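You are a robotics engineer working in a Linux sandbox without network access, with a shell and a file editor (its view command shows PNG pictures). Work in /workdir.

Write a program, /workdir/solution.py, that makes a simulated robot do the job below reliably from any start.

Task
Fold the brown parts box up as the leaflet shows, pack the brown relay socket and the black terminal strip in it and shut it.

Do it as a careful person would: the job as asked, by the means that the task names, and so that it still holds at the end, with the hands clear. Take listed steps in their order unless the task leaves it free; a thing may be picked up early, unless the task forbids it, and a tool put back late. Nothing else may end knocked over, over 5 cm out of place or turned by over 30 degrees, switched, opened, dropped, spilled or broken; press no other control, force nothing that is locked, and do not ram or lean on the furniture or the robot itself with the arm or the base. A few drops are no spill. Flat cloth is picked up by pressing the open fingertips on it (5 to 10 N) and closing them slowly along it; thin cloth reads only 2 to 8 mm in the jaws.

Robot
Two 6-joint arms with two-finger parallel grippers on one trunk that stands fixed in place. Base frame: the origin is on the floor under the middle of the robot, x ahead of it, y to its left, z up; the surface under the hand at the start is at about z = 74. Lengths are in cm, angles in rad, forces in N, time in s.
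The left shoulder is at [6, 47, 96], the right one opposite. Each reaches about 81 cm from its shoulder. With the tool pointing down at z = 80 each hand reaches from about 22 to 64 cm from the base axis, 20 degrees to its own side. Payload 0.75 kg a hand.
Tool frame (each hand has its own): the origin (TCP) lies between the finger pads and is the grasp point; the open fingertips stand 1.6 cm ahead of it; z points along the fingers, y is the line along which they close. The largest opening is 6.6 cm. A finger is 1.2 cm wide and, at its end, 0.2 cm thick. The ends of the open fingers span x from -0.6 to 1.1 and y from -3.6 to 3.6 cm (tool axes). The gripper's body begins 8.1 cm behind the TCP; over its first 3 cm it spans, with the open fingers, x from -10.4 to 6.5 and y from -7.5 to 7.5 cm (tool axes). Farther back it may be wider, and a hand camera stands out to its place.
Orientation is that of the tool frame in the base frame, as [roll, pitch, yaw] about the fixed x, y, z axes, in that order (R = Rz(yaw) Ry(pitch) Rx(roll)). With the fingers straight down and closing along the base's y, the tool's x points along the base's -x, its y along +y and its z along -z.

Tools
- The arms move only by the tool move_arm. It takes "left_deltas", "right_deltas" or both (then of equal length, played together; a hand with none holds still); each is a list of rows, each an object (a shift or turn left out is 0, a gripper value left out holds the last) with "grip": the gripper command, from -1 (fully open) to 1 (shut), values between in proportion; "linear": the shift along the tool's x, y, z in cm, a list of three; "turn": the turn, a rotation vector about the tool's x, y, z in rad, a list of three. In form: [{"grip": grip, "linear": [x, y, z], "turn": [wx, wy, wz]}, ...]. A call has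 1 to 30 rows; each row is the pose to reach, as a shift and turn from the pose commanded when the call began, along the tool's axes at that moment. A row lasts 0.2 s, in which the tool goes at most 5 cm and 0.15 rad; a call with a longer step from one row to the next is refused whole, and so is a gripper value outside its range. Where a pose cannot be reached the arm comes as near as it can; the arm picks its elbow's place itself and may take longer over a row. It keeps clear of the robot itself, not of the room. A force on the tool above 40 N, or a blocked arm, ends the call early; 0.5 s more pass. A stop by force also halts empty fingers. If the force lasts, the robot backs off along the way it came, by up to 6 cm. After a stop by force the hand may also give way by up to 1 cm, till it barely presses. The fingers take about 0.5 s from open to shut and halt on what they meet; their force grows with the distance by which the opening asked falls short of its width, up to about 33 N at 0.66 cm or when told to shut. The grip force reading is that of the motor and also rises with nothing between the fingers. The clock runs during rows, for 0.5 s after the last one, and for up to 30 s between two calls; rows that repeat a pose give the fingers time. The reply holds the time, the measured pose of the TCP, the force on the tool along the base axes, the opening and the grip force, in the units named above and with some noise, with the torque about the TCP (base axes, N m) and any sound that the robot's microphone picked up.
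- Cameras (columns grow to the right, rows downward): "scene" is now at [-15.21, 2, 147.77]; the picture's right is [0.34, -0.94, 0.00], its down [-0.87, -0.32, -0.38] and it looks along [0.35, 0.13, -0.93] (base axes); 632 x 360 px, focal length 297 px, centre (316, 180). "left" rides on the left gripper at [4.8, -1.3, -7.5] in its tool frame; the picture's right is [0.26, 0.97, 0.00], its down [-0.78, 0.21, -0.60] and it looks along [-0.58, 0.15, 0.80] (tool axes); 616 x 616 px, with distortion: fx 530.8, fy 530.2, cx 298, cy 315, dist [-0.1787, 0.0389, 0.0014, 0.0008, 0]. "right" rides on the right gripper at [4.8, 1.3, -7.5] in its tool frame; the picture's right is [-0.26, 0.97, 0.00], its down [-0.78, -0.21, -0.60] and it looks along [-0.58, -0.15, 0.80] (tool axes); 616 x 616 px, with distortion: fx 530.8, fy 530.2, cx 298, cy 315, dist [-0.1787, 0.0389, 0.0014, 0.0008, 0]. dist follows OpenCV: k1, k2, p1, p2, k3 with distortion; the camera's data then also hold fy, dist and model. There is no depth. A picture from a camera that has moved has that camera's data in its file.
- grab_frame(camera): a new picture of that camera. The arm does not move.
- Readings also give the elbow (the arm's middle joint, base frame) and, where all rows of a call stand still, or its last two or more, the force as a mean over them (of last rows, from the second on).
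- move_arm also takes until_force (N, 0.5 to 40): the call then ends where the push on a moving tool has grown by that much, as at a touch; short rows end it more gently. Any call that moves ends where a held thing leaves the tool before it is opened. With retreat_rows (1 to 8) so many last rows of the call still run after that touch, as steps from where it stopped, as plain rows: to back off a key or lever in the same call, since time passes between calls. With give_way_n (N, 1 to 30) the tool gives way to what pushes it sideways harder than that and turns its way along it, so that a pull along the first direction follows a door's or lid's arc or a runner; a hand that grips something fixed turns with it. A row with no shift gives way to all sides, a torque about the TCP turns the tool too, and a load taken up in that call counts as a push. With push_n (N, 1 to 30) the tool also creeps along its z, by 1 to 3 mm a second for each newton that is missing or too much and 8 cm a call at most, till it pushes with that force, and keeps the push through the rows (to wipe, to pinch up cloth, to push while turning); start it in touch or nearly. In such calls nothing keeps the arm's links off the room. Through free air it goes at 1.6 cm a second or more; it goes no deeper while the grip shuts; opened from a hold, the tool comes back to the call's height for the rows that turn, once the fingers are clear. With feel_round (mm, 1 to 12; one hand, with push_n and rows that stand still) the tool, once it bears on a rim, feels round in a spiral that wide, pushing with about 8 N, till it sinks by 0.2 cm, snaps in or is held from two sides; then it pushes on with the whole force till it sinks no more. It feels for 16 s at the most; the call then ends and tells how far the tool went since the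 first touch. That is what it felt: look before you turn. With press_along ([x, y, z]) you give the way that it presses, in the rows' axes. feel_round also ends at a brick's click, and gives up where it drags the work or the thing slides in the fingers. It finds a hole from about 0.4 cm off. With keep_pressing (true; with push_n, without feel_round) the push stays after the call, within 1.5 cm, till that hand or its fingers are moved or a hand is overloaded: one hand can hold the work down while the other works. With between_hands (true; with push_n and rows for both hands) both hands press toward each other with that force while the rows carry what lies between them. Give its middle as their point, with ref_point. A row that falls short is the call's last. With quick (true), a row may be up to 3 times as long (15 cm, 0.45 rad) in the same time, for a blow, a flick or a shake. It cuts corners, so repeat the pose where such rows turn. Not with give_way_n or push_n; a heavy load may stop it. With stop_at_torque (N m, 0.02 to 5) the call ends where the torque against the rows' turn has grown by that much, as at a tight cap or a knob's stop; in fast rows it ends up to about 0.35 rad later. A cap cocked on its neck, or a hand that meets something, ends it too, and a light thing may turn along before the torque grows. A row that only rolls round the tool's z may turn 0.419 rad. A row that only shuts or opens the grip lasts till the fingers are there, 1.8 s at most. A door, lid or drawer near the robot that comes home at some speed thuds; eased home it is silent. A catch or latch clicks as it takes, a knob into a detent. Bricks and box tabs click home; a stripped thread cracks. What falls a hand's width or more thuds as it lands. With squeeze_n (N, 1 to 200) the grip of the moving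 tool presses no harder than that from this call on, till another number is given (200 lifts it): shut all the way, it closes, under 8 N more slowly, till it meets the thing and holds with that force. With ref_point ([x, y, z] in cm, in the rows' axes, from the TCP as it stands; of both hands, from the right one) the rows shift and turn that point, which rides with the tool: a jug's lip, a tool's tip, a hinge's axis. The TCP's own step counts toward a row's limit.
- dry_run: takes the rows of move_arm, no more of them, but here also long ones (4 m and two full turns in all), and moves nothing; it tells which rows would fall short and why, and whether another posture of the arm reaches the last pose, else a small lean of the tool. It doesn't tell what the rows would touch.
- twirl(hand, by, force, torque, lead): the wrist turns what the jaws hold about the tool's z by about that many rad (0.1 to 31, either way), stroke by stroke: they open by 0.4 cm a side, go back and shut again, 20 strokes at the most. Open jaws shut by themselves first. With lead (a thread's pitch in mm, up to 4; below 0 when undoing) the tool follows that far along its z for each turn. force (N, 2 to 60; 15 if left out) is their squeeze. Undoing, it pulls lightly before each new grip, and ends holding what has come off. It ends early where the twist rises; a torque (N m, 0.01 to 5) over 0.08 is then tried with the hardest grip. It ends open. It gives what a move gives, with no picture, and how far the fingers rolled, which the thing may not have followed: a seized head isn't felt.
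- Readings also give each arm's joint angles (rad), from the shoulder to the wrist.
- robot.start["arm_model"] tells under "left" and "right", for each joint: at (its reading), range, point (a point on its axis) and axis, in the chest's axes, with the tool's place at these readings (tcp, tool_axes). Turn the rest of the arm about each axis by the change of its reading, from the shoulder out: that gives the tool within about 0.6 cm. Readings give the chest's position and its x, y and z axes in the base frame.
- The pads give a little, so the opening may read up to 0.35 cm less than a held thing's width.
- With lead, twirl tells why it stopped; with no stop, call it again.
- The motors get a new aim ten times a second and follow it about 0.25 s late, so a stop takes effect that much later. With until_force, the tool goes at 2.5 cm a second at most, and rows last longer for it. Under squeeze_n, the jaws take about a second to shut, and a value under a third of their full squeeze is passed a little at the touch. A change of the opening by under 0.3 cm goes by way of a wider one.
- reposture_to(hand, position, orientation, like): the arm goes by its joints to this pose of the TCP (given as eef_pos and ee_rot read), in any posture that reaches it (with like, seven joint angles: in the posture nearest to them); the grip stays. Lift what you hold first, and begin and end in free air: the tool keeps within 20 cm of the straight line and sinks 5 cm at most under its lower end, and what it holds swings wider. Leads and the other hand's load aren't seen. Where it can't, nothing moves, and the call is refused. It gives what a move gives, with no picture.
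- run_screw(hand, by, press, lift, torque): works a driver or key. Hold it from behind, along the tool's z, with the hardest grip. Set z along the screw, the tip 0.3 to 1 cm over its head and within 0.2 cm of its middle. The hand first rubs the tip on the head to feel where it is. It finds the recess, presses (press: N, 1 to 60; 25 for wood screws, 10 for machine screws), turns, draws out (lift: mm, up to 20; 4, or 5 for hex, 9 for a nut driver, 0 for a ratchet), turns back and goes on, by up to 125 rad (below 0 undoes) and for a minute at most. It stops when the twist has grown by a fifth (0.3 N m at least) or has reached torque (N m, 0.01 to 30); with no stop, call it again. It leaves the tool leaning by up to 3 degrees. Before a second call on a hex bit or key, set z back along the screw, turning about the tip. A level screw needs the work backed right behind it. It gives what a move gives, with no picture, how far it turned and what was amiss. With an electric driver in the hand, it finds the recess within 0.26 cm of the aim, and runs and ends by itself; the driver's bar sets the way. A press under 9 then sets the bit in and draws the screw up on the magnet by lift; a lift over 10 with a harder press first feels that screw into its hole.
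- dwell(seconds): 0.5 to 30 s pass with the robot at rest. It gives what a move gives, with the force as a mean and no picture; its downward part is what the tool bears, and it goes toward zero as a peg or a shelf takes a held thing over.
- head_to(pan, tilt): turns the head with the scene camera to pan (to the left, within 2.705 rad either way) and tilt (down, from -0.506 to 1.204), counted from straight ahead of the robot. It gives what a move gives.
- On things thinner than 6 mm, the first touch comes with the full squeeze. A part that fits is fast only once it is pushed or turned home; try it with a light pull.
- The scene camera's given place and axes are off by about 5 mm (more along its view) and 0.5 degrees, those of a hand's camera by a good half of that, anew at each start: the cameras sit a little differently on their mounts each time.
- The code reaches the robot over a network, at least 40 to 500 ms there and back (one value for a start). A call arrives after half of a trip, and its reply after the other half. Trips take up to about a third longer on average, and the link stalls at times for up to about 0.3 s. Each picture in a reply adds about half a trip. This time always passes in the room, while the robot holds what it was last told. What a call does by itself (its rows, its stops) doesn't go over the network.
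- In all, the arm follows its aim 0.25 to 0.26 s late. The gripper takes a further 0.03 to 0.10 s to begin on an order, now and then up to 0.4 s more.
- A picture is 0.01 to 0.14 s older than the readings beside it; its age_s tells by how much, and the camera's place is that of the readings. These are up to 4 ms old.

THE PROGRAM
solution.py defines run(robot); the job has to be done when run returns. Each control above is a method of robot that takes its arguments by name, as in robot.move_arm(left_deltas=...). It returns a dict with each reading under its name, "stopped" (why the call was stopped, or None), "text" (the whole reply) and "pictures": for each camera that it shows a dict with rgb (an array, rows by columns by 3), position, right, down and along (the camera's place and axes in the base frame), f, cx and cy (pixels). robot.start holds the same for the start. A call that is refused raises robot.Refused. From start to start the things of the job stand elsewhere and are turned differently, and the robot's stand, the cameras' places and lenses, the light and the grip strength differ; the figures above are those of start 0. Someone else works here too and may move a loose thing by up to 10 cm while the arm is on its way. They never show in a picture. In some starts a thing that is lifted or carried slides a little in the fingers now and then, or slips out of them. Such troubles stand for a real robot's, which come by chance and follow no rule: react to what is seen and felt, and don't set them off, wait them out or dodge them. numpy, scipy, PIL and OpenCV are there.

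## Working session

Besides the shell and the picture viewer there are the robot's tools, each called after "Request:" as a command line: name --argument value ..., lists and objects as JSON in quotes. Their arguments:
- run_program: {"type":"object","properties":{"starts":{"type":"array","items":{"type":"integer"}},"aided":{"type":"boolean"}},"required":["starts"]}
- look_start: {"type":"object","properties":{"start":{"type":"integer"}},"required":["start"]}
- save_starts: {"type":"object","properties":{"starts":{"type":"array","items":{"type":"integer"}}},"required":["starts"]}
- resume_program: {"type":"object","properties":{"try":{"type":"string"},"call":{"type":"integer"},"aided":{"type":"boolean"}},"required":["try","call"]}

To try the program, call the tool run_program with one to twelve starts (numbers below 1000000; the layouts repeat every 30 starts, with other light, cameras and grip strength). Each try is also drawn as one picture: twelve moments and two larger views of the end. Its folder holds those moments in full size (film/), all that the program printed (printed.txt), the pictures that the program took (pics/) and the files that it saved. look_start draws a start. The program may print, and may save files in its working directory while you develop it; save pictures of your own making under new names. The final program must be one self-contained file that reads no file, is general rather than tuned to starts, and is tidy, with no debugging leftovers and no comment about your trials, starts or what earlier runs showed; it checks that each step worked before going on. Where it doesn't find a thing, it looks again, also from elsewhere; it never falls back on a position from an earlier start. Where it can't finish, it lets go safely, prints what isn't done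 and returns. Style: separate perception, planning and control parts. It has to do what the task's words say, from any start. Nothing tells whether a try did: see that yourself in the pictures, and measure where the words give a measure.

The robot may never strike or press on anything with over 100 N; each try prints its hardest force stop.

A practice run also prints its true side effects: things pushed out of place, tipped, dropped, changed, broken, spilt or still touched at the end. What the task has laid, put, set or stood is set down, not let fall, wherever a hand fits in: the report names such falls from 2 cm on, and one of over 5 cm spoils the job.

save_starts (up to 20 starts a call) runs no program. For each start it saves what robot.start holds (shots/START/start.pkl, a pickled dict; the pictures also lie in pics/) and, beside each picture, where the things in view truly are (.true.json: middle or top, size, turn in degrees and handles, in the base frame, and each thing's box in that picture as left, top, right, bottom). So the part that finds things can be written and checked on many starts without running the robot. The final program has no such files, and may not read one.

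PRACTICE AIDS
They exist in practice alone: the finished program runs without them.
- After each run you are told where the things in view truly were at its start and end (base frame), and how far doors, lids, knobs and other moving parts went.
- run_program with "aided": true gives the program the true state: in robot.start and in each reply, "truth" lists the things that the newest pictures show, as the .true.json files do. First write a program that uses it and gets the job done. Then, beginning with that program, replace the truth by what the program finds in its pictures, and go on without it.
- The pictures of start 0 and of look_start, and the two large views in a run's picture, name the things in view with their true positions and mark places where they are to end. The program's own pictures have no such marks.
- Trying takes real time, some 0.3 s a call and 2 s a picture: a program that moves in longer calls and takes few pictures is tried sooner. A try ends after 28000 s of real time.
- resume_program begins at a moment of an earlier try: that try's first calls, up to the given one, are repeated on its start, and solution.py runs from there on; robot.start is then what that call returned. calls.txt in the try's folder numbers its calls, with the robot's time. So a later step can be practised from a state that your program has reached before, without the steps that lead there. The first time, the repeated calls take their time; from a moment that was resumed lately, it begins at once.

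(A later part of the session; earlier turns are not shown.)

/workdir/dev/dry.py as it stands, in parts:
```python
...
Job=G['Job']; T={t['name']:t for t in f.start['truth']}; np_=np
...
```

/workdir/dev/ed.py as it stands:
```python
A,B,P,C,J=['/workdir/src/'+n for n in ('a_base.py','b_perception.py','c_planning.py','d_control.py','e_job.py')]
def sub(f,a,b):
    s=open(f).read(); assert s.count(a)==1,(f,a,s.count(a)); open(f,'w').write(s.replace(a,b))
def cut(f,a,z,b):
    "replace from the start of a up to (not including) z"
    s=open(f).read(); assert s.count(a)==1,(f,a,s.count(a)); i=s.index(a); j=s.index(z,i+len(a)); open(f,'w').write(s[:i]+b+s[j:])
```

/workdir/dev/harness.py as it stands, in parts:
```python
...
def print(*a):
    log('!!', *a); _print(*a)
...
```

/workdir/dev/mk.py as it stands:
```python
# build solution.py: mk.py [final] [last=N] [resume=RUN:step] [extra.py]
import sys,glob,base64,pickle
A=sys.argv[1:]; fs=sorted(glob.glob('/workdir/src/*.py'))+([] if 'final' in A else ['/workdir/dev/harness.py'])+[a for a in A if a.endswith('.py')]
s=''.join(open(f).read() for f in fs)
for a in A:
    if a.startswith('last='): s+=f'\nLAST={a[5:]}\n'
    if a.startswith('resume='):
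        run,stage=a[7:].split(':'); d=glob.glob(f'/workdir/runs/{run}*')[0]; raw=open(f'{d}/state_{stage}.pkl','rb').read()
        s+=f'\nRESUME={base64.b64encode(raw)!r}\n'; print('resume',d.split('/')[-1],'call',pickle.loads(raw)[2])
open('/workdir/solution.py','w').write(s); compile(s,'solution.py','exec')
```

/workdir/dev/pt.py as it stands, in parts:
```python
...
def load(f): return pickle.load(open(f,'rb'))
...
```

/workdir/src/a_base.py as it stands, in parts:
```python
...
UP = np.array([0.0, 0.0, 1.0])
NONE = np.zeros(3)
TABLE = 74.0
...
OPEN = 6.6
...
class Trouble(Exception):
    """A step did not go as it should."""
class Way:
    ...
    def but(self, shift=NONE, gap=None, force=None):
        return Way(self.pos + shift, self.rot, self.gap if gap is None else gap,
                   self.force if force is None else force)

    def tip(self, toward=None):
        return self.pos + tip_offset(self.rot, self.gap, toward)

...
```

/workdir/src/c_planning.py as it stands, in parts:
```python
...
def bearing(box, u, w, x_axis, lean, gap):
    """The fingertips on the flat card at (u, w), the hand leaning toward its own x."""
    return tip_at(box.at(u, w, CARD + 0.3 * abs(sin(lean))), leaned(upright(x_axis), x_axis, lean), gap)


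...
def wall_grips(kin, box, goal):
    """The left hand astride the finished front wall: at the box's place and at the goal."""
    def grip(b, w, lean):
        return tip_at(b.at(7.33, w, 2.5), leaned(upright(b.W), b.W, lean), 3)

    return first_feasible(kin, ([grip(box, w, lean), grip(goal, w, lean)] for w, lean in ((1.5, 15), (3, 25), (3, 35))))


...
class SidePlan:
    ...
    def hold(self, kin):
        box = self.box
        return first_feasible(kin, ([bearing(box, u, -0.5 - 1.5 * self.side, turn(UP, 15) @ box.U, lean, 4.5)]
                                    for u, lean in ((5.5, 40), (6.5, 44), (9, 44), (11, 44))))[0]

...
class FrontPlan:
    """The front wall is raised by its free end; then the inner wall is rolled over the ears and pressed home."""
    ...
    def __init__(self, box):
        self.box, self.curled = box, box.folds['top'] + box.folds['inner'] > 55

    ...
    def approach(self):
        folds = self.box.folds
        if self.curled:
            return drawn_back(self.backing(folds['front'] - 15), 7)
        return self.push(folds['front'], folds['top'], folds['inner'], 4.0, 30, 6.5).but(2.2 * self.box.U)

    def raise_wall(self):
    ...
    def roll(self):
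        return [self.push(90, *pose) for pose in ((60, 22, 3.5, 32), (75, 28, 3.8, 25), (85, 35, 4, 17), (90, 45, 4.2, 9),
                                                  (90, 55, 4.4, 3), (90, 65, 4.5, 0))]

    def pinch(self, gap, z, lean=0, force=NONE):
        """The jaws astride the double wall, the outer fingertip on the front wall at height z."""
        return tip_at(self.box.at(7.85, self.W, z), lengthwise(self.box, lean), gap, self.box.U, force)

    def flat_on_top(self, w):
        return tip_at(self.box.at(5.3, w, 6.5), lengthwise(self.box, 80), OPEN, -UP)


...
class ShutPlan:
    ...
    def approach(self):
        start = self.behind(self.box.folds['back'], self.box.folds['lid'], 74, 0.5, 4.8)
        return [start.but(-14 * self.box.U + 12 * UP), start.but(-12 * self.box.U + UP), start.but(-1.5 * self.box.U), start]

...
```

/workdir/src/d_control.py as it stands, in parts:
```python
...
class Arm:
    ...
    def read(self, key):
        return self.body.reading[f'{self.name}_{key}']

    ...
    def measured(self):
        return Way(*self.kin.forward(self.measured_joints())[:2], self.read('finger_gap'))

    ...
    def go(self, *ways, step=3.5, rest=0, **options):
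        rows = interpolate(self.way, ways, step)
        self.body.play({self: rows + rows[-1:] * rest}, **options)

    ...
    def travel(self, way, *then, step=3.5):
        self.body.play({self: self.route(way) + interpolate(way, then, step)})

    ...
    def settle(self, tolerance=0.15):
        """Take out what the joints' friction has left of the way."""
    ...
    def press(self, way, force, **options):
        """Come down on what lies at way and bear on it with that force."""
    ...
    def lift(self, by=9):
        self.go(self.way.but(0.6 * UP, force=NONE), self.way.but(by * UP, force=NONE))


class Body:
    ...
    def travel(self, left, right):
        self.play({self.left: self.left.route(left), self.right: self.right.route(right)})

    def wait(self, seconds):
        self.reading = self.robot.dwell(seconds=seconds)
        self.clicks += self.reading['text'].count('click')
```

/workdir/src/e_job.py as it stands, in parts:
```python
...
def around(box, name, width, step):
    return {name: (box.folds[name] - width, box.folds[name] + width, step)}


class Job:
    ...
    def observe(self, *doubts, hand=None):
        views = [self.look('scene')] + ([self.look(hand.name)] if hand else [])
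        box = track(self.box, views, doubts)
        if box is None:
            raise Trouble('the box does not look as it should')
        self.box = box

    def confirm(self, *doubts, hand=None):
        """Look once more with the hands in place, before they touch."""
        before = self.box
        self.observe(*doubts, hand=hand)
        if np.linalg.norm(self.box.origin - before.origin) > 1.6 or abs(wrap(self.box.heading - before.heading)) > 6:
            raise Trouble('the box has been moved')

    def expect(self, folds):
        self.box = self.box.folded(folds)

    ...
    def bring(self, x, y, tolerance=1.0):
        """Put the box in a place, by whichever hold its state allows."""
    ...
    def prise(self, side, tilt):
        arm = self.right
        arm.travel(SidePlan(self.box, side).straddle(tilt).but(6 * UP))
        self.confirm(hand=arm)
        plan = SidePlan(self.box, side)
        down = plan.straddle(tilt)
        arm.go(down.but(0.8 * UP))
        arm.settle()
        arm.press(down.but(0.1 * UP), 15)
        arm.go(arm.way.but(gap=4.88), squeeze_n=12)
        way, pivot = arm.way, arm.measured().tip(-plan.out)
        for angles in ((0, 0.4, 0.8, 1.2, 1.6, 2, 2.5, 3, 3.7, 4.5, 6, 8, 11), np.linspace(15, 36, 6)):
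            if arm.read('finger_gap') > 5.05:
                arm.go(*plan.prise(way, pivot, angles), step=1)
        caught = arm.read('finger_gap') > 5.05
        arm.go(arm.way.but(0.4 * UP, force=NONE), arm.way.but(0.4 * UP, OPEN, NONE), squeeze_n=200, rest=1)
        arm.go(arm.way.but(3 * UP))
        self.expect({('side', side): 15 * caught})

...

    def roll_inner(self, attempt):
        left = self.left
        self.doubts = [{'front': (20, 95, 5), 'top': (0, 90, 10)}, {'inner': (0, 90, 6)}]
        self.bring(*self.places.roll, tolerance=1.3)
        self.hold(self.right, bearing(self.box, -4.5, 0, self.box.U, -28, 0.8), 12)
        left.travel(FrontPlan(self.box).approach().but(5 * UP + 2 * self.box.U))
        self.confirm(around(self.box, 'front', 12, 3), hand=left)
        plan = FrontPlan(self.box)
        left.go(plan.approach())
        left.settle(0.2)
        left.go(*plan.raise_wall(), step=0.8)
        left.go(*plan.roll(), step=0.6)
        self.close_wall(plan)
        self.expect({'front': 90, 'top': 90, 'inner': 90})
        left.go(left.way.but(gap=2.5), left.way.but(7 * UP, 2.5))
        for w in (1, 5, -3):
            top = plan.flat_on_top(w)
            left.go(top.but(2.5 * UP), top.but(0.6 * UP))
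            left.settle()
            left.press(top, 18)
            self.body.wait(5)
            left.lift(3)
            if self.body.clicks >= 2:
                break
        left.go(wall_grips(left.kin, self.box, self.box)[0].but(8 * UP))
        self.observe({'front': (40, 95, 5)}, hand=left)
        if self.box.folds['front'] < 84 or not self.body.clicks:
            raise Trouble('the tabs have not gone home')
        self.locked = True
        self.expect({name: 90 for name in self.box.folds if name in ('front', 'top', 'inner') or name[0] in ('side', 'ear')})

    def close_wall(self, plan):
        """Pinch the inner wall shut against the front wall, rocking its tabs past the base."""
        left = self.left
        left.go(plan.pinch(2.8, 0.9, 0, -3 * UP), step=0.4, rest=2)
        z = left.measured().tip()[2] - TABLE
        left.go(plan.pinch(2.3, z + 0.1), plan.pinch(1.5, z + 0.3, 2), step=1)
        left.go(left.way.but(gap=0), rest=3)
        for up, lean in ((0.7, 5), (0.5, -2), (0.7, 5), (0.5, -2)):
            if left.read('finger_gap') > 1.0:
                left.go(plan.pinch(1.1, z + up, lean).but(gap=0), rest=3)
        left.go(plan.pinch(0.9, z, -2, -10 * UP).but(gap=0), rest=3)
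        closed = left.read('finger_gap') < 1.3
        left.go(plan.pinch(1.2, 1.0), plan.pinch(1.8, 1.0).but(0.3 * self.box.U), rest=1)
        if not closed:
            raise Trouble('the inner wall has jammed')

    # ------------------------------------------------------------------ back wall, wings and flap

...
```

```bash
cd /workdir; for s in 6 9 17; do n=$(grep -o ">>\[[0-9]*\].*40 N" runs/058_start$s/log.txt | head -1 | sed 's/>>\[\([0-9]*\)\].*/\1/'); grep -B4 -A6 ">>\[$n\]" runs/058_start$s/log.txt | cut -c1-130; awk -v n=$n '$1>=n-4 && $1<=n+3' runs/058_start$s/moves.txt | cut -c1-150; echo; done
```

```text
#109 t182 confirm<raise_side+r (40.8+0.37,-21.5-0.10,91-0.5) sN0-1
!! raising a side: it has sprung flat again
#116 t195 review (40.8+0.39,-21.5-0.09,91-0.4) sN0-2 eNf0-0 eNb0+12
#119 t199 confirm<prise+r (40.8+0.35,-21.5-0.08,91-0.4) eNb0+12
  >>[126] prise<raise_side stopped in row 1 (right hand): the force on the tool passed its limit at 40 N (the readings are from af
!! raising a side: a move ended early: stopped in row 1 (right hand): the force on the tool passed its limit at 40 N (the readings
#135 t224 review (41.2+0.37,-21.2-0.06,92-0.5) sN10-2 eNf0+4 eNb0+5
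#137 t228 confirm<take (41.2+0.37,-21.2-0.07,92-0.5) 
#143 t235 bring<raise_side (40.0+0.43,-22.1-0.05,90+0.2) 
#146 t237 confirm<prise+r (40.0+0.40,-22.1-0.04,90+0.2) 
#157 t258 confirm<raise_side+r (40.7+0.46,-22.0-0.12,91-0.4) sN20-1
122 prise<raise_side r tip[ 29.2 -25.8  74.1] e[-0.22 -0.13  0.14] r[-0.1  0.3 -0.4] F[3.0, -1.2, 23.1] g6.56 f0.1
123 prise<raise_side r tip[ 29.  -25.8  74.1] e[-0.4  -0.13  0.1 ] r[-0.5  0.4  0. ] F[-2.7, -3.2, 27.8] g5.86 f9.9
124 prise<raise_side r tip[ 29.1 -25.8  74.6] e[-0.34 -0.12  0.17] r[-0.4  0.3  0.2] F[-9.5, -5.7, 30.1] g5.8 f10.2
125 prise<raise_side r tip[ 29.6 -25.8  75.8] e[-0.13 -0.12  0.27] r[-0.6 -0.5  0.7] F[-10.0, -5.1, 34.4] g5.63 f9.7
129 prise<raise_side l tip[25.8 45.  98.4] e[0.03 0.02 0.  ] r[-0.1  0.  -0.1] F[-2.7, -0.9, -1.4] g6.56 f0.1
129 prise<raise_side r tip[ 29.6 -25.8  75.7] e[-0.01  0.   -0.  ] r[-0.  0. -0.] F[0.6, 0.1, 0.4] g4.97 f0.1

== 3 raising a side call 122 t226
#126 t234 confirm<take (34.2-0.21,-19.0+0.07,89-0.7) 
#132 t241 bring<raise_side (40.3-0.16,-19.1-0.04,91-0.6) 
#135 t244 confirm<prise+r (40.3-0.18,-19.1-0.01,91-0.5) 
  >>[142] prise<raise_side stopped in row 2 (right hand): the force on the tool passed its limit at 40 N (the readings are from af
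!! raising a side: a move ended early: stopped in row 2 (right hand): the force on the tool passed its limit at 40 N (the readings
#152 t278 review (40.8-0.16,-19.0+0.00,91+0.2) sN11-4 eNf0+5 eNb0+6
#155 t282 confirm<prise+r (40.8-0.16,-19.0+0.03,91+0.2) 
#169 t304 confirm<raise_side+r (41.2-0.17,-18.9-0.04,91+0.3) sN19-1
#184 t339 raise_side+r (41.0-0.16,-18.5-0.06,92-0.4) sN94-0 eNf-40+1 eNb-35-1
== 4 turning the ears in call 184 t339
138 prise<raise_side r tip[ 28.6 -23.1  74.1] e[ 0.19  0.06 -0.13] r[ 0.1  0.1 -0.2] F[0.3, 0.7, 6.2] g6.57 f0.1
139 prise<raise_side r tip[ 28.5 -23.2  74.1] e[ 0.12  0.   -0.12] r[-0.1  0.2 -0.2] F[-1.0, 1.8, 8.5] g5.96 f9.3
140 prise<raise_side r tip[ 28.5 -23.2  74.7] e[ 0.12 -0.   -0.15] r[-0.  -0.  -0.2] F[-3.9, -2.7, 22.0] g5.93 f9.9
141 prise<raise_side r tip[ 29.  -23.2  75.8] e[ 0.06  0.02 -0.21] r[-0.5 -1.   0.6] F[-6.6, -2.1, 25.6] g5.66 f7.9
145 prise<raise_side l tip[34.8  6.9 87.3] e[-0.02 -0.   -0.14] r[ 0.3  0.1 -0. ] F[-2.8, 4.0, -0.5] g6.57 f0.1
145 prise<raise_side r tip[ 29.  -23.3  75.8] e[ 0.01 -0.04 -0.  ] r[-0.1 -0.1  0.2] F[0.2, 0.5, -0.8] g4.99 f0.1

#70 t118 confirm<raise_side+r (34.0-0.46,-18.2-0.33,87-0.3) sF6-0
!! raising a side: it has sprung flat again
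#76 t127 review (34.0-0.43,-18.2-0.34,87-0.3) sF6-0 eFf0-1 eFb0-1
#78 t133 confirm<drag (34.0-0.43,-18.2-0.35,87-0.3) 
  >>[86] drag<bring stopped in row 4 (right hand): the force on the tool passed its limit at 40 N (the readings are from after the
!! raising a side: a move ended early: stopped in row 4 (right hand): the force on the tool passed its limit at 40 N (the readings
#95 t156 review (34.6-0.47,-18.3-0.36,89-1.2) sF6-0 eFf0-0 eFb0-1
#98 t160 confirm<prise+r (34.6-0.50,-18.3-0.36,89-1.3) 
#110 t182 confirm<raise_side+r (33.3-0.46,-18.5-0.35,88-1.1) sF15+0
#123 t215 raise_side+r (33.0-0.41,-18.4-0.30,86-0.6) sF95+0 eFf-41+1 eFb-37-0
== 3 raising a side call 123 t215
82 drag<bring r tip[ 32.5 -34.6  76.3] e[-0.14 -0.03  0.04] r[-0.3  0.1 -0.1] F[-0.6, 0.5, 1.5] g1.01 f0.1
83 drag<bring r tip[ 32.1 -34.7  74.8] e[-0.54 -0.21 -0.33] r[-0.5  0.6 -0.1] F[1.1, -0.4, -0.5] g1.01 f0.0
84 drag<bring r tip[ 32.  -34.8  74.3] e[-0.64 -0.28 -0.52] r[-0.7  0.9 -0.1] F[0.6, -0.2, 3.6] g1.01 f0.0
85 drag<bring r tip[ 32.  -34.8  74.2] e[-0.62 -0.29 -0.05] r[-0.6  0.8 -0.1] F[-4.0, -3.0, 22.7] g1.01 f0.1
88 drag<bring l tip[34.5 -2.  74.4] e[ 0.03 -0.04  0.01] r[-0.1 -0.1  0. ] F[2.5, -6.3, 0.8] g1.02 f0.0
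88 drag<bring r tip[ 32.8 -35.   74.3] e[-0.01 -0.01  0.01] r[0. 0. 0.] F[0.5, 0.1, 1.9] g1.0 f0.0
89 withdraw r tip[ 32.8 -35.   74.3] e[ 0.01 -0.02  0.02] r[-0.1 -0.  -0. ] F[1.8, 0.2, 0.0] g2.2 f0.1
```

```bash
cd /workdir; for d in runs/05[5678]_start*; do echo $(basename $d) $(grep -o ">>\[[0-9]*\] [a-z_<]* .*heard.*" $d/log.txt | sed 's/>>//; s/stopped.*| //; s/heard: //' | tr '\n' ' ') $(grep "roll_inner+l (" $d/log.txt | grep -v confirm | sed 's/.*) //' | tr '\n' '|'); done; awk '$1>=293' runs/058_start0/moves.txt | grep " l tip" | uniq | cut -c1-140 | head -24
```

```text
055_start1 [237] roll_inner click, click fr90+0 to81+9 in98-8|
055_start10 [216] close_wall<roll_inner click, click fr90+0 to81+9 in98-8|
055_start11 [251] roll_inner click, click fr90-1 to80+10 in99-9|
055_start12 [243] roll_inner click, click fr90-0 to81+9 in98-8|
055_start14 [246] close_wall<roll_inner click, click fr90+1|
055_start15 [214] roll_inner click, click fr90-1 to80+10 in99-9|
055_start16 [240] roll_inner click, click fr90-1 to80+10 in99-9|
055_start21 [221] roll_inner click, click fr90+0 to80+10 in99-9|
055_start3 [228] roll_inner click, click fr90+0 to80+10 in99-9|
055_start5 [286] close_wall<roll_inner click, click fr90+0 to81+9 in98-8|
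055_start7 [257] roll_inner click, click fr90-0 to80+10 in99-9|
055_start8 [319] roll_inner click, click fr90-0 to80+10 in99-9|
056_start0 [222] roll_inner click, click fr90+1 to80+10 in99-9|
056_start13 [243] close_wall<roll_inner click, click fr90-0 to81+9 in98-8|
056_start18
056_start19 [234] close_wall<roll_inner click, click fr90-0 to81+9 in98-8|
056_start2 [231] roll_inner click, click fr90+0 to80+10 in99-9|
056_start20 [267] roll_inner click, click fr90-1 to81+9 in99-9|
056_start22 [245] close_wall<roll_inner click, click fr90-0 to81+9|
056_start23 [242] roll_inner click, click fr90-1 to81+9 in99-9|
056_start25 [233] roll_inner click, click fr90+0 to80+10 in99-9|
056_start26 [224] roll_inner click, click fr90+1 to81+9 in98-8|
056_start27 [249] roll_inner click, click fr90-0 to81+9 in98-8|
056_start28 [236] close_wall<roll_inner click, click fr90+1 to80+10 in99-9|
057_start0 [258] withdraw thud
057_start18 [262] close_wall<roll_inner click, click fr90+0 to81+9 in98-8|
057_start22 [226] close_wall<roll_inner click, click fr90+0 to81+9 in98-8|
057_start25 [253] roll_inner click, click fr90+0 to80+10 in99-9|
057_start27 [223] roll_inner click, click fr90-0 to80+10 in99-9|
057_start4 [228] roll_inner click, click fr90-1 to81+9 in99-9|
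058_start0 fr42-3 to42+48 in64+26 sN92-10|fr90+1 to80+10 in100-10 sN91-9|
058_start17 fr90+0 to80+10 in99-9|
058_start25 fr40-2 to34+56 in67+23|fr42-4 to34+56 in67+23|
058_start29 fr90+0 to79+11 in100-10|fr90+1 to79+11 in100-10|
058_start6
058_start9 fr41-4 to34+56 in67+23|fr41-5 to34+56 in67+23|
294 roll_inner l tip[28.9  3.8 82.6] e[ 0.   -0.04 -0.01] r[ 0.1 -0.4 -0.1] F[-1.2, 3.4, 2.0] g6.56 f0.1
295 roll_inner l tip[29.3 -3.8 79.5] e[ 0.26  0.27 -0.28] r[0.4 0.1 0.3] F[-3.1, 6.2, 1.9] g6.6 f0.4
296 roll_inner l tip[29.3 -3.5 76. ] e[ 0.22 -0.16  0.37] r[-0.6 -0.5 -0.1] F[-1.4, 4.9, 1.9] g2.94 f0.5
297 close_wall<close_wall l tip[29.  -3.3 74.4] e[-0.03 -0.   -0.48] r[ 0.2 -0.  -0. ] F[2.3, -3.6, 6.5] g2.75 f0.0
302 close_wall<close_wall l tip[28.8 -2.7 74.6] e[-0.24 -0.05 -0.12] r[-0.1 -0.1 -0.1] F[2.7, -7.5, -1.8] g1.53 f1.0
303 close_wall<close_wall l tip[28.8 -2.5 74.6] e[-0.22  0.15 -0.14] r[ 0.3  0.2 -0.4] F[0.9, -4.6, -0.5] g0.82 f32.7
304 close_wall<close_wall l tip[28.8 -2.5 74.6] e[-0.18 -0.1   0.19] r[-0.2  0.2 -0.2] F[-3.9, 7.2, 16.3] g0.82 f32.6
305 close_wall<close_wall l tip[29.  -2.4 74.9] e[-0.04  0.08 -0.11] r[ 0.2  0.2 -0.1] F[2.9, -6.2, -3.5] g1.83 f0.1
306 roll_inner l tip[29.  -2.6 82. ] e[-0.03 -0.08 -0.01] r[-0.   0.1 -0.4] F[-1.3, -0.4, -2.4] g2.53 f0.0
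307 roll_inner l tip[29.1 -5.1 84.4] e[ 0.   -0.    0.03] r[ 0.2 -0.  -0.1] F[-1.3, 1.9, 2.4] g6.57 f0.1
308 roll_inner l tip[29.1 -5.1 83.6] e[ 0.02 -0.1  -0.07] r[ 1.  -0.7 -0.6] F[-2.1, 2.3, 23.8] g6.22 f0.1
310 roll_inner l tip[29.1 -4.9 86.6] e[ 0.01  0.14 -0.19] r[0.1 0.  0.3] F[1.9, -3.2, -2.2] g6.6 f0.2
311 roll_inner l tip[24.9 -5.2 84.4] e[-0.15 -0.07  0.06] r[-0.1 -0.2 -0.1] F[-0.8, 2.5, 1.8] g6.6 f0.1
312 roll_inner l tip[25.  -5.1 84.3] e[-0.09 -0.02 -0.07] r[ 0.   0.2 -0.4] F[-2.1, 1.7, 1.0] g6.6 f0.1
313 roll_inner l tip[25.  -5.2 83.6] e[-0.05 -0.05 -0.09] r[ 0.9 -0.6 -0.3] F[-0.3, 1.6, 22.9] g6.24 f0.0
315 roll_inner l tip[25.  -5.  86.5] e[-0.08  0.11 -0.29] r[ 0.4  0.1 -0.4] F[1.1, -3.2, -2.9] g6.59 f0.1
316 roll_inner l tip[33.3 -4.9 84.4] e[0.24 0.14 0.07] r[ 0.2 -0.   0.1] F[-1.7, 2.6, 3.4] g6.59 f0.0
317 roll_inner l tip[33.1 -5.  84.4] e[ 0.09 -0.04  0.01] r[-0.1  0.1  0.3] F[-2.2, 1.9, 2.8] g6.59 f0.0
318 roll_inner l tip[33.1 -5.1 83.7] e[ 0.   -0.06 -0.03] r[ 0.6 -0.7 -0.1] F[0.6, 0.9, 23.5] g6.26 f0.2
320 roll_inner l tip[32.8 -5.  86.6] e[-0.2  -0.01 -0.17] r[-0.3  0.3 -0.1] F[2.5, -2.8, -3.3] g6.62 f0.1
321 roll_inner l tip[28.4 -2.5 84.5] e[-0.17 -0.07  0.02] r[-0.2 -0.2 -0. ] F[-1.6, 5.6, -0.1] g3.01 f0.0
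324 withdraw l tip[28.4 -2.5 84.6] e[-0.13 -0.07  0.07] r[ 0.  -0.3  0. ] F[-1.4, 5.0, 0.9] g4.19 f0.2
325 back_off<withdraw l tip[23.9  4.9 90.2] e[ 0.09 -0.01 -0.12] r[0.2 0.2 0.1] F[1.3, -5.1, -0.6] g4.19 f0.2
326 withdraw l tip[25.5 45.  98.3] e[-0.19 -0.03 -0.1 ] r[ 0.3  0.2 -0.2] F[2.6, -1.2, 0.5] g6.57 f0.1
```

```bash
cd /workdir; python3 - <<'E'
exec(open('/workdir/dev/ed.py').read())
sub(P,"box.folds['top'] + box.folds['inner'] > 55","box.folds['top'] + box.folds['inner'] > 88")
sub(J,'''        arm.go(arm.way.but(0.4 * UP, force=NONE), arm.way.but(0.4 * UP, OPEN, NONE), squeeze_n=200, rest=1)
        arm.go(arm.way.but(3 * UP))
''','''        arm.go(arm.way.but(0.4 * UP, force=NONE), arm.way.but(0.4 * UP, OPEN, NONE), rest=1)
        arm.go(arm.way.but(3 * UP), squeeze_n=200)
''')
cut(J,"    def roll_inner(self, attempt):","    def close_wall(self, plan):",'''    def roll_inner(self, attempt):
        left = self.left
        self.doubts = [{'front': (20, 95, 5), 'top': (0, 90, 10)}, {'inner': (0, 90, 6)}]
        self.bring(*self.places.roll, tolerance=1.3)
        self.hold(self.right, bearing(self.box, -4.5, 0, self.box.U, -28, 0.8), 12)
        left.travel(FrontPlan(self.box).approach().but(5 * UP + 2 * self.box.U))
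        self.confirm(around(self.box, 'front', 12, 3), hand=left)
        plan = FrontPlan(self.box)
        if self.box.folds['front'] < 84:
            left.go(plan.approach())
            left.settle(0.2)
            left.go(*plan.raise_wall(), step=0.8)
            left.go(*plan.roll(), step=0.6)
            self.close_wall(plan)
        self.expect({'front': 90, 'top': 90, 'inner': 90})
        for w in (1, 5, -3):
            top = plan.flat_on_top(w)
            left.go(top.but(2.5 * UP), top.but(0.6 * UP))
            left.settle()
            left.press(top, 18 + 2 * attempt)
            self.body.wait(5)
            left.lift(3)
            if self.body.clicks >= 2:
                break
        left.go(wall_grips(left.kin, self.box, self.box)[0].but(8 * UP))
        self.observe({'front': (40, 95, 5)}, hand=left)
        if self.box.folds['front'] < 84:
            raise Trouble('it has sprung open')
        if not self.body.clicks and attempt < 2:
            raise Trouble('the tabs have not clicked home')
        self.locked = True
        self.expect({name: 90 for name in self.box.folds if name in ('front', 'top', 'inner') or name[0] in ('side', 'ear')})

''')
sub(J,'''        if not closed:
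            raise Trouble('the inner wall has jammed')
''','''        if not closed:
            raise Trouble('the inner wall has jammed')
        left.go(left.way.but(gap=2.5), left.way.but(7 * UP, 2.5))
''')
E
cat > dev/inject.py <<'E'

SEEN = set()
def once(key):
    if key in SEEN: return False
    SEEN.add(key); return True
_cw = Job.close_wall
def close_wall(self, plan):
    if once('wall'):
        if self.body.robot.start['truth'] and int(round(self.body.robot.start['left_eef_pos'][0] * 100)) % 2:
            left = self.left
            left.go(plan.pinch(2.8, 0.9, 0, -3 * UP), step=0.4, rest=2)
            z = left.measured().tip()[2] - TABLE
            left.go(plan.pinch(2.3, z + 0.1), plan.pinch(1.7, z + 0.3, 2), step=1)
            raise Trouble('INJECTED late')
        raise Trouble('INJECTED early')
    _cw(self, plan)
Job.close_wall = close_wall
E
python3 - <<'E'
import pickle
for n in range(30):
    s=pickle.load(open(f'/workdir/shots/{n}/start.pkl','rb')); print(n,int(round(s['left_eef_pos'][0]*100))%2,end='; ')
E
python3 dev/mk.py last=7 dev/inject.py; TOL=0.7 python3 dev/dry.py 0
```

```text
0 0; 1 0; 2 1; 3 0; 4 1; 5 1; 6 0; 7 1; 8 0; 9 0; 10 0; 11 0; 12 1; 13 0; 14 1; 15 1; 16 1; 17 1; 18 1; 19 0; 20 0; 21 0; 22 1; 23 1; 24 0; 25 1; 26 1; 27 1; 28 0; 29 1; !! 100 turn_ears [arm.go(*plan.leave())] r~d405:rail=0.5
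!! rolling the inner wall over: INJECTED early
dry end t 391.9 calls 144
```

Request:
run_program --starts '[9,24,25,29,12]' --aided true

```text
start 9: the program ran to its end; ended at 704 s after 347 calls; force stops 0; side effects: none; picture: runs/059_start9/film.png
truly, at the start (base frame, cm): brown parts box middle [39.1, -10.1, 74.1], turned -178.0 degrees; brown relay socket middle [35.8, 28.0, 75.9], turned 42.0 degrees; brown parts box inside top [39.2, -10.2, 74.3], turned -178.0 degrees; black terminal strip middle [41.9, 19.5, 75.9], turned 117.0 degrees; brown parts box right side middle [27.2, -10.5, 74.1], turned to -0.0 degrees (shut 90.0, open 0.0); order board middle [39.2, 23.6, 74.5], turned 37.0 degrees; brown parts box inner wall middle [38.5, 6.5, 74.1], turned to -0.0 degrees (shut 90.0, open 0.0); brown parts box right front ear middle [26.9, -0.3, 74.1], turned to -0.0 degrees (shut 90.0, open 0.0); brown parts box wall top middle [38.6, 3.4, 74.1], turned to -0.0 degrees (shut 90.0, open 0.0); brown parts box right back ear middle [27.6, -20.8, 74.1], turned to 0.0 degrees (shut 90.0, open 0.0); brown parts box front wall middle [38.7, 0.4, 74.1], turned to -0.0 degrees (shut 90.0, open 0.0); brown parts box back wall middle [39.5, -20.5, 74.1], turned to -0.0 degrees (shut 90.0, open 0.0); brown parts box left front ear middle [50.6, 0.6, 74.1], turned to -0.0 degrees (shut 90.0, open 0.0); brown parts box left side middle [51.1, -9.6, 74.1], turned to -0.0 degrees (shut 90.0, open 0.0); brown parts box right lid wing middle [29.1, -31.1, 74.1], turned to 0.0 degrees (shut 90.0, open 0.0); brown parts box lid middle [39.9, -30.4, 74.1], turned to 0.0 degrees (shut 90.0, open 0.0)
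truly, at the end (base frame, cm): brown parts box middle [30.7, -9.2, 74.1], turned 179.0 degrees; brown relay socket middle [35.8, 28.0, 75.9], turned 42.0 degrees; brown parts box inside top [30.7, -9.4, 74.3], turned 179.0 degrees; black terminal strip middle [41.9, 19.5, 75.9], turned 117.0 degrees; brown parts box lid flap middle [30.4, -39.0, 74.2], turned to 0.0 degrees (shut 90.0, open 0.0); brown parts box lid middle [30.5, -29.5, 74.1], turned to 0.0 degrees (shut 90.0, open 0.0); brown parts box left lid wing middle [41.3, -30.0, 74.2], turned to 0.2 degrees (shut 90.0, open 0.0); order board middle [39.2, 23.6, 74.5], turned 37.0 degrees; brown parts box back wall middle [30.6, -19.6, 74.1], turned to -0.0 degrees (shut 90.0, open 0.0); brown parts box right back ear middle [24.5, -16.7, 76.8], turned to 85.0 degrees (shut 90.0, open 0.0); brown parts box left back ear middle [36.8, -16.8, 76.8], turned to 85.0 degrees (shut 90.0, open 0.0); folded blue t-shirt middle [40.1, 79.9, 76.9], turned -179.0 degrees; brown parts box right side middle [21.6, -9.1, 76.9], turned to 91.7 degrees (shut 90.0, open 0.0)
truly, parts that move: brown parts box right side turns from 90 (shut) to 0 (open) degrees: -0 at the start, -0 to 158.4 on the way, 91.7 at the end; brown parts box inner wall turns from 90 (shut) to 0 (open) degrees: -0 at the start, -0 to 121.7 on the way, 71.7 at the end; brown parts box right front ear turns from 90 (shut) to 0 (open) degrees: -0 at the start, -70.1 to 149 on the way, 88.5 at the end; brown parts box wall top turns from 90 (shut) to 0 (open) degrees: -0 at the start, -0.2 to 97.5 on the way, 19.8 at the end; brown parts box right back ear turns from 90 (shut) to 0 (open) degrees: 0 at the start, -63.7 to 151.9 on the way, 85 at the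 end; brown parts box front wall turns from 90 (shut) to 0 (open) degrees: -0 at the start, -1.8 to 90.9 on the way, 50.5 at the end; brown parts box back wall turns from 90 (shut) to 0 (open) degrees: -0 at the start, -0.8 to 4.7 on the way, -0 at the end; brown parts box left front ear turns from 90 (shut) to 0 (open) degrees: -0 at the start, -71.9 to 156.3 on the way, 91.9 at the end
raising a side: it has sprung flat again
rolling the inner wall over: INJECTED early
rolling the inner wall over: the inner wall has jammed
rolling the inner wall over: the inner wall has jammed
rolling the inner wall over: the inner wall has jammed
Not done from 7 rolling the inner wall over

start 24: the program ran to its end; ended at 638 s after 352 calls; force stops 0; side effects: none; picture: runs/059_start24/film.png
truly, at the start (base frame, cm): brown parts box middle [39.2, -4.7, 74.1], turned -178.0 degrees; brown relay socket middle [46.5, 21.1, 75.9], turned 173.0 degrees; brown parts box inside top [39.2, -4.9, 74.3], turned -178.0 degrees; black terminal strip middle [49.0, 31.2, 75.9], turned -112.0 degrees; brown parts box inner wall middle [38.6, 11.8, 74.1], turned to -0.0 degrees (shut 90.0, open 0.0); brown parts box wall top middle [38.7, 8.8, 74.1], turned to -0.0 degrees (shut 90.0, open 0.0); order board middle [47.7, 26.5, 74.5], turned 168.0 degrees; brown parts box front wall middle [38.9, 5.7, 74.1], turned to -0.0 degrees (shut 90.0, open 0.0); brown parts box right side middle [27.3, -5.1, 74.1], turned to -0.0 degrees (shut 90.0, open 0.0); brown parts box back wall middle [39.6, -15.1, 74.1], turned to -0.0 degrees (shut 90.0, open 0.0); brown parts box right front ear middle [27.0, 5.1, 74.1], turned to -0.0 degrees (shut 90.0, open 0.0); brown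 parts box right back ear middle [27.7, -15.4, 74.1], turned to 0.0 degrees (shut 90.0, open 0.0); brown parts box left front ear middle [50.8, 6.0, 74.1], turned to -0.0 degrees (shut 90.0, open 0.0); brown parts box left side middle [51.2, -4.3, 74.1], turned to -0.0 degrees (shut 90.0, open 0.0); brown parts box left back ear middle [51.5, -14.5, 74.1], turned to 0.0 degrees (shut 90.0, open 0.0); brown parts box lid middle [40.0, -25.0, 74.1], turned to 0.0 degrees (shut 90.0, open 0.0)
truly, at the end (base frame, cm): brown parts box middle [29.6, -8.4, 74.2], turned 180.0 degrees; brown relay socket middle [46.5, 21.1, 75.9], turned 173.0 degrees; brown parts box inside top [29.6, -8.6, 74.3], turned 180.0 degrees; black terminal strip middle [49.0, 31.2, 75.9], turned -112.0 degrees; brown parts box lid flap middle [29.3, -38.2, 74.2], turned to 0.3 degrees (shut 90.0, open 0.0); brown parts box lid middle [29.4, -28.7, 74.1], turned to 0.0 degrees (shut 90.0, open 0.0); brown parts box left lid wing middle [40.2, -29.2, 74.2], turned to 0.2 degrees (shut 90.0, open 0.0); order board middle [47.7, 26.5, 74.5], turned 168.0 degrees; brown parts box back wall middle [29.5, -18.8, 74.1], turned to -0.0 degrees (shut 90.0, open 0.0); brown parts box right back ear middle [23.4, -16.0, 76.8], turned to 83.7 degrees (shut 90.0, open 0.0); brown parts box left back ear middle [35.8, -16.1, 76.9], turned to 84.2 degrees (shut 90.0, open 0.0)
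truly, parts that move: brown parts box inner wall turns from 90 (shut) to 0 (open) degrees: -0 at the start, -0 to 124.1 on the way, 71.1 at the end; brown parts box wall top turns from 90 (shut) to 0 (open) degrees: -0 at the start, -0.1 to 97.5 on the way, 18.3 at the end; brown parts box front wall turns from 90 (shut) to 0 (open) degrees: -0 at the start, -2.2 to 91 on the way, 50.9 at the end; brown parts box right side turns from 90 (shut) to 0 (open) degrees: -0 at the start, -0 to 157.8 on the way, 91.8 at the end; brown parts box back wall turns from 90 (shut) to 0 (open) degrees: -0 at the start, -0.9 to 4.6 on the way, -0 at the end; brown parts box right front ear turns from 90 (shut) to 0 (open) degrees: -0 at the start, -68.1 to 148.8 on the way, 88.5 at the end; brown parts box right back ear turns from 90 (shut) to 0 (open) degrees: 0 at the start, -63.7 to 150.6 on the way, 83.7 at the end; brown parts box left front ear turns from 90 (shut) to 0 (open) degrees: -0 at the start, -71 to 155.7 on the way, 91.2 at the end
rolling the inner wall over: INJECTED early
rolling the inner wall over: the inner wall has jammed
rolling the inner wall over: it has sprung open
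rolling the inner wall over: the inner wall has jammed
Not done from 7 rolling the inner wall over

start 25: the program ran to its end; ended at 584 s after 276 calls; force stops 0; side effects: lot box is still touched; picture: runs/059_start25/film.png
truly, at the start (base frame, cm): brown parts box middle [40.4, -15.7, 74.1], turned -154.0 degrees; brown relay socket middle [41.4, 28.2, 75.9], turned -75.0 degrees; brown parts box inside top [40.4, -15.9, 74.3], turned -154.0 degrees; black terminal strip middle [31.1, 26.7, 75.9], turned 0.0 degrees; order board middle [36.0, 27.3, 74.5], turned -80.0 degrees; brown parts box right side middle [29.7, -21.0, 74.1], turned to -0.0 degrees (shut 90.0, open 0.0); brown parts box right front ear middle [25.1, -11.8, 74.1], turned to -0.0 degrees (shut 90.0, open 0.0); brown parts box front wall middle [35.7, -6.4, 74.1], turned to -0.0 degrees (shut 90.0, open 0.0); brown parts box wall top middle [34.4, -3.6, 74.1], turned to -0.0 degrees (shut 90.0, open 0.0); brown parts box inner wall middle [33.0, -0.9, 74.1], turned to -0.0 degrees (shut 90.0, open 0.0); brown parts box right back ear middle [34.3, -30.2, 74.1], turned to 0.0 degrees (shut 90.0, open 0.0); brown parts box back wall middle [45.0, -25.1, 74.1], turned to -0.0 degrees (shut 90.0, open 0.0); brown parts box left front ear middle [46.5, -1.3, 74.1], turned to -0.0 degrees (shut 90.0, open 0.0); brown parts box left side middle [51.0, -10.4, 74.1], turned to -0.0 degrees (shut 90.0, open 0.0); brown parts box left back ear middle [55.6, -19.6, 74.1], turned to 0.0 degrees (shut 90.0, open 0.0); brown parts box right lid wing middle [39.9, -39.0, 74.1], turned to 0.0 degrees (shut 90.0, open 0.0)
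truly, at the end (base frame, cm): brown parts box middle [30.7, -9.8, 74.1], turned -179.0 degrees; brown relay socket middle [41.4, 28.2, 75.9], turned -75.0 degrees; brown parts box inside top [30.7, -9.9, 74.3], turned -179.0 degrees; black terminal strip middle [31.1, 26.7, 75.9], turned 0.0 degrees; brown parts box back wall middle [31.0, -20.2, 74.1], turned to 0.1 degrees (shut 90.0, open 0.0); brown parts box right back ear middle [24.6, -17.5, 76.9], turned to 84.6 degrees (shut 90.0, open 0.0); brown parts box wall top middle [30.5, -2.4, 79.7], turned to 80.2 degrees (shut 90.0, open 0.0); brown parts box inner wall middle [30.5, -2.8, 77.1], turned to 99.0 degrees (shut 90.0, open 0.0); brown parts box front wall middle [30.5, -2.1, 76.9], turned to 89.6 degrees (shut 90.0, open 0.0); brown parts box right side middle [21.5, -10.0, 76.9], turned to 89.5 degrees (shut 90.0, open 0.0); brown parts box left side middle [39.9, -9.5, 76.9], turned to 89.3 degrees (shut 90.0, open 0.0); brown parts box lid middle [31.2, -30.1, 74.2], turned to -0.0 degrees (shut 90.0, open 0.0); brown parts box right lid wing middle [20.4, -30.7, 74.2], turned to 1.3 degrees (shut 90.0, open 0.0); brown parts box lid flap middle [31.5, -39.5, 74.2], turned to 0.3 degrees (shut 90.0, open 0.0); order board middle [36.0, 27.3, 74.5], turned -80.0 degrees; box leaflet middle [69.1, -9.2, 87.3], turned -76.0 degrees
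truly, parts that move: brown parts box right side turns from 90 (shut) to 0 (open) degrees: -0 at the start, -0 to 158.3 on the way, 89.5 at the end; brown parts box right front ear turns from 90 (shut) to 0 (open) degrees: -0 at the start, -69.8 to 148 on the way, 89.6 at the end; brown parts box front wall turns from 90 (shut) to 0 (open) degrees: -0 at the start, -0.8 to 90.5 on the way, 89.6 at the end; brown parts box wall top turns from 90 (shut) to 0 (open) degrees: -0 at the start, -0.1 to 97.4 on the way, 80.2 at the end; brown parts box inner wall turns from 90 (shut) to 0 (open) degrees: -0 at the start, -0 to 109.5 on the way, 99 at the end; brown parts box right back ear turns from 90 (shut) to 0 (open) degrees: 0 at the start, -64.4 to 151.8 on the way, 84.6 at the end; brown parts box back wall turns from 90 (shut) to 0 (open) degrees: -0 at the start, -1.1 to 3.5 on the way, 0.1 at the end; brown parts box left front ear turns from 90 (shut) to 0 (open) degrees: -0 at the start, -72.3 to 154.3 on the way, 89.6 at the end
rolling the inner wall over: INJECTED late

start 29: the program ran to its end; ended at 494 s after 266 calls; force stops 0; side effects: lot box is still touched; picture: runs/059_start29/film.png
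truly, at the start (base frame, cm): brown parts box middle [34.0, -24.5, 74.1], turned -172.0 degrees; brown relay socket middle [32.4, 18.5, 75.9], turned 37.0 degrees; brown parts box inside top [34.0, -24.7, 74.3], turned -172.0 degrees; black terminal strip middle [37.7, 9.5, 75.9], turned 112.0 degrees; order board middle [35.3, 13.8, 74.5], turned 32.0 degrees; brown parts box inner wall middle [31.7, -8.1, 74.1], turned to -0.0 degrees (shut 90.0, open 0.0); brown parts box wall top middle [32.1, -11.1, 74.1], turned to -0.0 degrees (shut 90.0, open 0.0); brown parts box front wall middle [32.5, -14.2, 74.1], turned to -0.0 degrees (shut 90.0, open 0.0); brown parts box left front ear middle [44.3, -12.7, 74.1], turned to -0.0 degrees (shut 90.0, open 0.0); brown parts box back wall middle [35.4, -34.8, 74.1], turned to -0.0 degrees (shut 90.0, open 0.0); brown parts box right side middle [22.2, -26.1, 74.1], turned to -0.0 degrees (shut 90.0, open 0.0); brown parts box right back ear middle [23.6, -36.3, 74.1], turned to 0.0 degrees (shut 90.0, open 0.0); brown parts box left side middle [45.8, -22.8, 74.1], turned to -0.0 degrees (shut 90.0, open 0.0); brown parts box right front ear middle [20.8, -16.0, 74.1], turned to -0.0 degrees (shut 90.0, open 0.0); brown parts box left back ear middle [47.2, -33.0, 74.1], turned to 0.0 degrees (shut 90.0, open 0.0); brown parts box lid middle [36.8, -44.6, 74.1], turned to 0.0 degrees (shut 90.0, open 0.0)
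truly, at the end (base frame, cm): brown parts box middle [30.3, -9.5, 74.1], turned -179.0 degrees; brown relay socket middle [32.3, 18.6, 75.9], turned 37.0 degrees; brown parts box inside top [30.3, -9.6, 74.3], turned -179.0 degrees; black terminal strip middle [37.7, 9.6, 75.9], turned 112.0 degrees; brown parts box back wall middle [30.4, -19.9, 74.1], turned to 0.1 degrees (shut 90.0, open 0.0); brown parts box right back ear middle [24.1, -17.2, 76.9], turned to 82.7 degrees (shut 90.0, open 0.0); brown parts box wall top middle [30.3, -2.1, 79.7], turned to 80.4 degrees (shut 90.0, open 0.0); brown parts box inner wall middle [30.3, -2.5, 77.1], turned to 98.8 degrees (shut 90.0, open 0.0); brown parts box front wall middle [30.2, -1.8, 76.9], turned to 89.6 degrees (shut 90.0, open 0.0); brown parts box right side middle [21.2, -9.5, 76.9], turned to 89.8 degrees (shut 90.0, open 0.0); brown parts box left side middle [39.5, -9.4, 76.9], turned to 89.6 degrees (shut 90.0, open 0.0); brown parts box lid middle [30.5, -29.8, 74.2], turned to -0.1 degrees (shut 90.0, open 0.0); order board middle [35.3, 14.0, 74.5], turned 32.0 degrees; brown parts box lid flap middle [30.6, -39.2, 74.2], turned to 0.4 degrees (shut 90.0, open 0.0); box leaflet middle [65.0, -29.5, 87.3], turned -99.0 degrees
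truly, parts that move: brown parts box inner wall turns from 90 (shut) to 0 (open) degrees: -0 at the start, -0 to 109.8 on the way, 98.8 at the end; brown parts box wall top turns from 90 (shut) to 0 (open) degrees: -0 at the start, -0.2 to 97.1 on the way, 80.4 at the end; brown parts box front wall turns from 90 (shut) to 0 (open) degrees: -0 at the start, -0.2 to 90.7 on the way, 89.6 at the end; brown parts box left front ear turns from 90 (shut) to 0 (open) degrees: -0 at the start, -70.5 to 153.7 on the way, 89.6 at the end; brown parts box back wall turns from 90 (shut) to 0 (open) degrees: -0 at the start, -0.7 to 3 on the way, 0.1 at the end; brown parts box right side turns from 90 (shut) to 0 (open) degrees: -0 at the start, -0 to 157.9 on the way, 89.8 at the end; brown parts box right back ear turns from 90 (shut) to 0 (open) degrees: 0 at the start, -34.4 to 150.1 on the way, 82.7 at the end; brown parts box left side turns from 90 (shut) to 0 (open) degrees: -0 at the start, -0 to 158.5 on the way, 89.6 at the end
rolling the inner wall over: INJECTED late

start 12: the program ran to its end; ended at 621 s after 297 calls; force stops 0; side effects: lot box is still touched; picture: runs/059_start12/film.png
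truly, at the start (base frame, cm): brown parts box middle [29.9, 0.1, 74.1], turned 147.0 degrees; brown relay socket middle [40.0, 25.8, 75.9], turned 126.0 degrees; brown parts box inside top [29.8, -0.1, 74.3], turned 147.0 degrees; black terminal strip middle [49.1, 31.0, 75.9], turned -159.0 degrees; order board middle [44.7, 28.7, 74.5], turned 121.0 degrees; brown parts box inner wall middle [39.0, 13.9, 74.1], turned to -0.0 degrees (shut 90.0, open 0.0); brown parts box wall top middle [37.3, 11.4, 74.1], turned to -0.0 degrees (shut 90.0, open 0.0); brown parts box right front ear middle [25.6, 15.2, 74.1], turned to -0.0 degrees (shut 90.0, open 0.0); brown parts box front wall middle [35.7, 8.8, 74.1], turned to -0.0 degrees (shut 90.0, open 0.0); brown parts box back wall middle [24.2, -8.6, 74.1], turned to -0.0 degrees (shut 90.0, open 0.0); brown parts box right side middle [20.0, 6.6, 74.1], turned to -0.0 degrees (shut 90.0, open 0.0); brown parts box left side middle [39.9, -6.5, 74.1], turned to -0.0 degrees (shut 90.0, open 0.0); brown parts box left back ear middle [34.2, -15.0, 74.1], turned to 0.0 degrees (shut 90.0, open 0.0); brown parts box left front ear middle [45.5, 2.1, 74.1], turned to -0.0 degrees (shut 90.0, open 0.0); brown parts box lid middle [18.7, -16.9, 74.1], turned to -0.0 degrees (shut 90.0, open 0.0); brown parts box left lid wing middle [27.6, -23.1, 74.1], turned to 0.0 degrees (shut 90.0, open 0.0)
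truly, at the end (base frame, cm): brown parts box middle [30.5, -10.3, 74.1], turned 180.0 degrees; brown relay socket middle [40.0, 25.8, 75.9], turned 126.0 degrees; brown parts box inside top [30.5, -10.5, 74.3], turned 180.0 degrees; brown parts box back wall middle [30.5, -20.8, 74.1], turned to 0.1 degrees (shut 90.0, open 0.0); brown parts box wall top middle [30.5, -3.0, 79.7], turned to 81.0 degrees (shut 90.0, open 0.0); brown parts box right back ear middle [24.3, -18.0, 76.9], turned to 83.3 degrees (shut 90.0, open 0.0); brown parts box inner wall middle [30.5, -3.4, 77.0], turned to 98.2 degrees (shut 90.0, open 0.0); brown parts box front wall middle [30.5, -2.7, 76.9], turned to 89.6 degrees (shut 90.0, open 0.0); brown parts box left side middle [39.7, -10.4, 76.9], turned to 89.2 degrees (shut 90.0, open 0.0); brown parts box right side middle [21.4, -10.3, 76.9], turned to 90.0 degrees (shut 90.0, open 0.0); brown parts box lid middle [30.5, -30.7, 74.2], turned to -0.0 degrees (shut 90.0, open 0.0); brown parts box left lid wing middle [41.3, -31.0, 74.2], turned to 0.2 degrees (shut 90.0, open 0.0); brown parts box lid flap middle [30.4, -40.1, 74.2], turned to 0.1 degrees (shut 90.0, open 0.0); box leaflet middle [62.8, -7.6, 87.3], turned -92.0 degrees; order board middle [44.7, 28.7, 74.5], turned 121.0 degrees
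truly, parts that move: brown parts box inner wall turns from 90 (shut) to 0 (open) degrees: -0 at the start, -0 to 109.4 on the way, 98.2 at the end; brown parts box wall top turns from 90 (shut) to 0 (open) degrees: -0 at the start, -0.2 to 97.4 on the way, 81 at the end; brown parts box right front ear turns from 90 (shut) to 0 (open) degrees: -0 at the start, -68.9 to 150.4 on the way, 89.6 at the end; brown parts box front wall turns from 90 (shut) to 0 (open) degrees: -0 at the start, -0.5 to 90.5 on the way, 89.6 at the end; brown parts box back wall turns from 90 (shut) to 0 (open) degrees: -0 at the start, -0.6 to 3 on the way, 0.1 at the end; brown parts box right side turns from 90 (shut) to 0 (open) degrees: -0 at the start, -0 to 158 on the way, 90 at the end; brown parts box left side turns from 90 (shut) to 0 (open) degrees: -0 at the start, -0 to 158.1 on the way, 89.2 at the end; brown parts box left back ear turns from 90 (shut) to 0 (open) degrees: 0 at the start, -63.9 to 149 on the way, 84 at the end
raising a side: it has sprung flat again
rolling the inner wall over: INJECTED late
```

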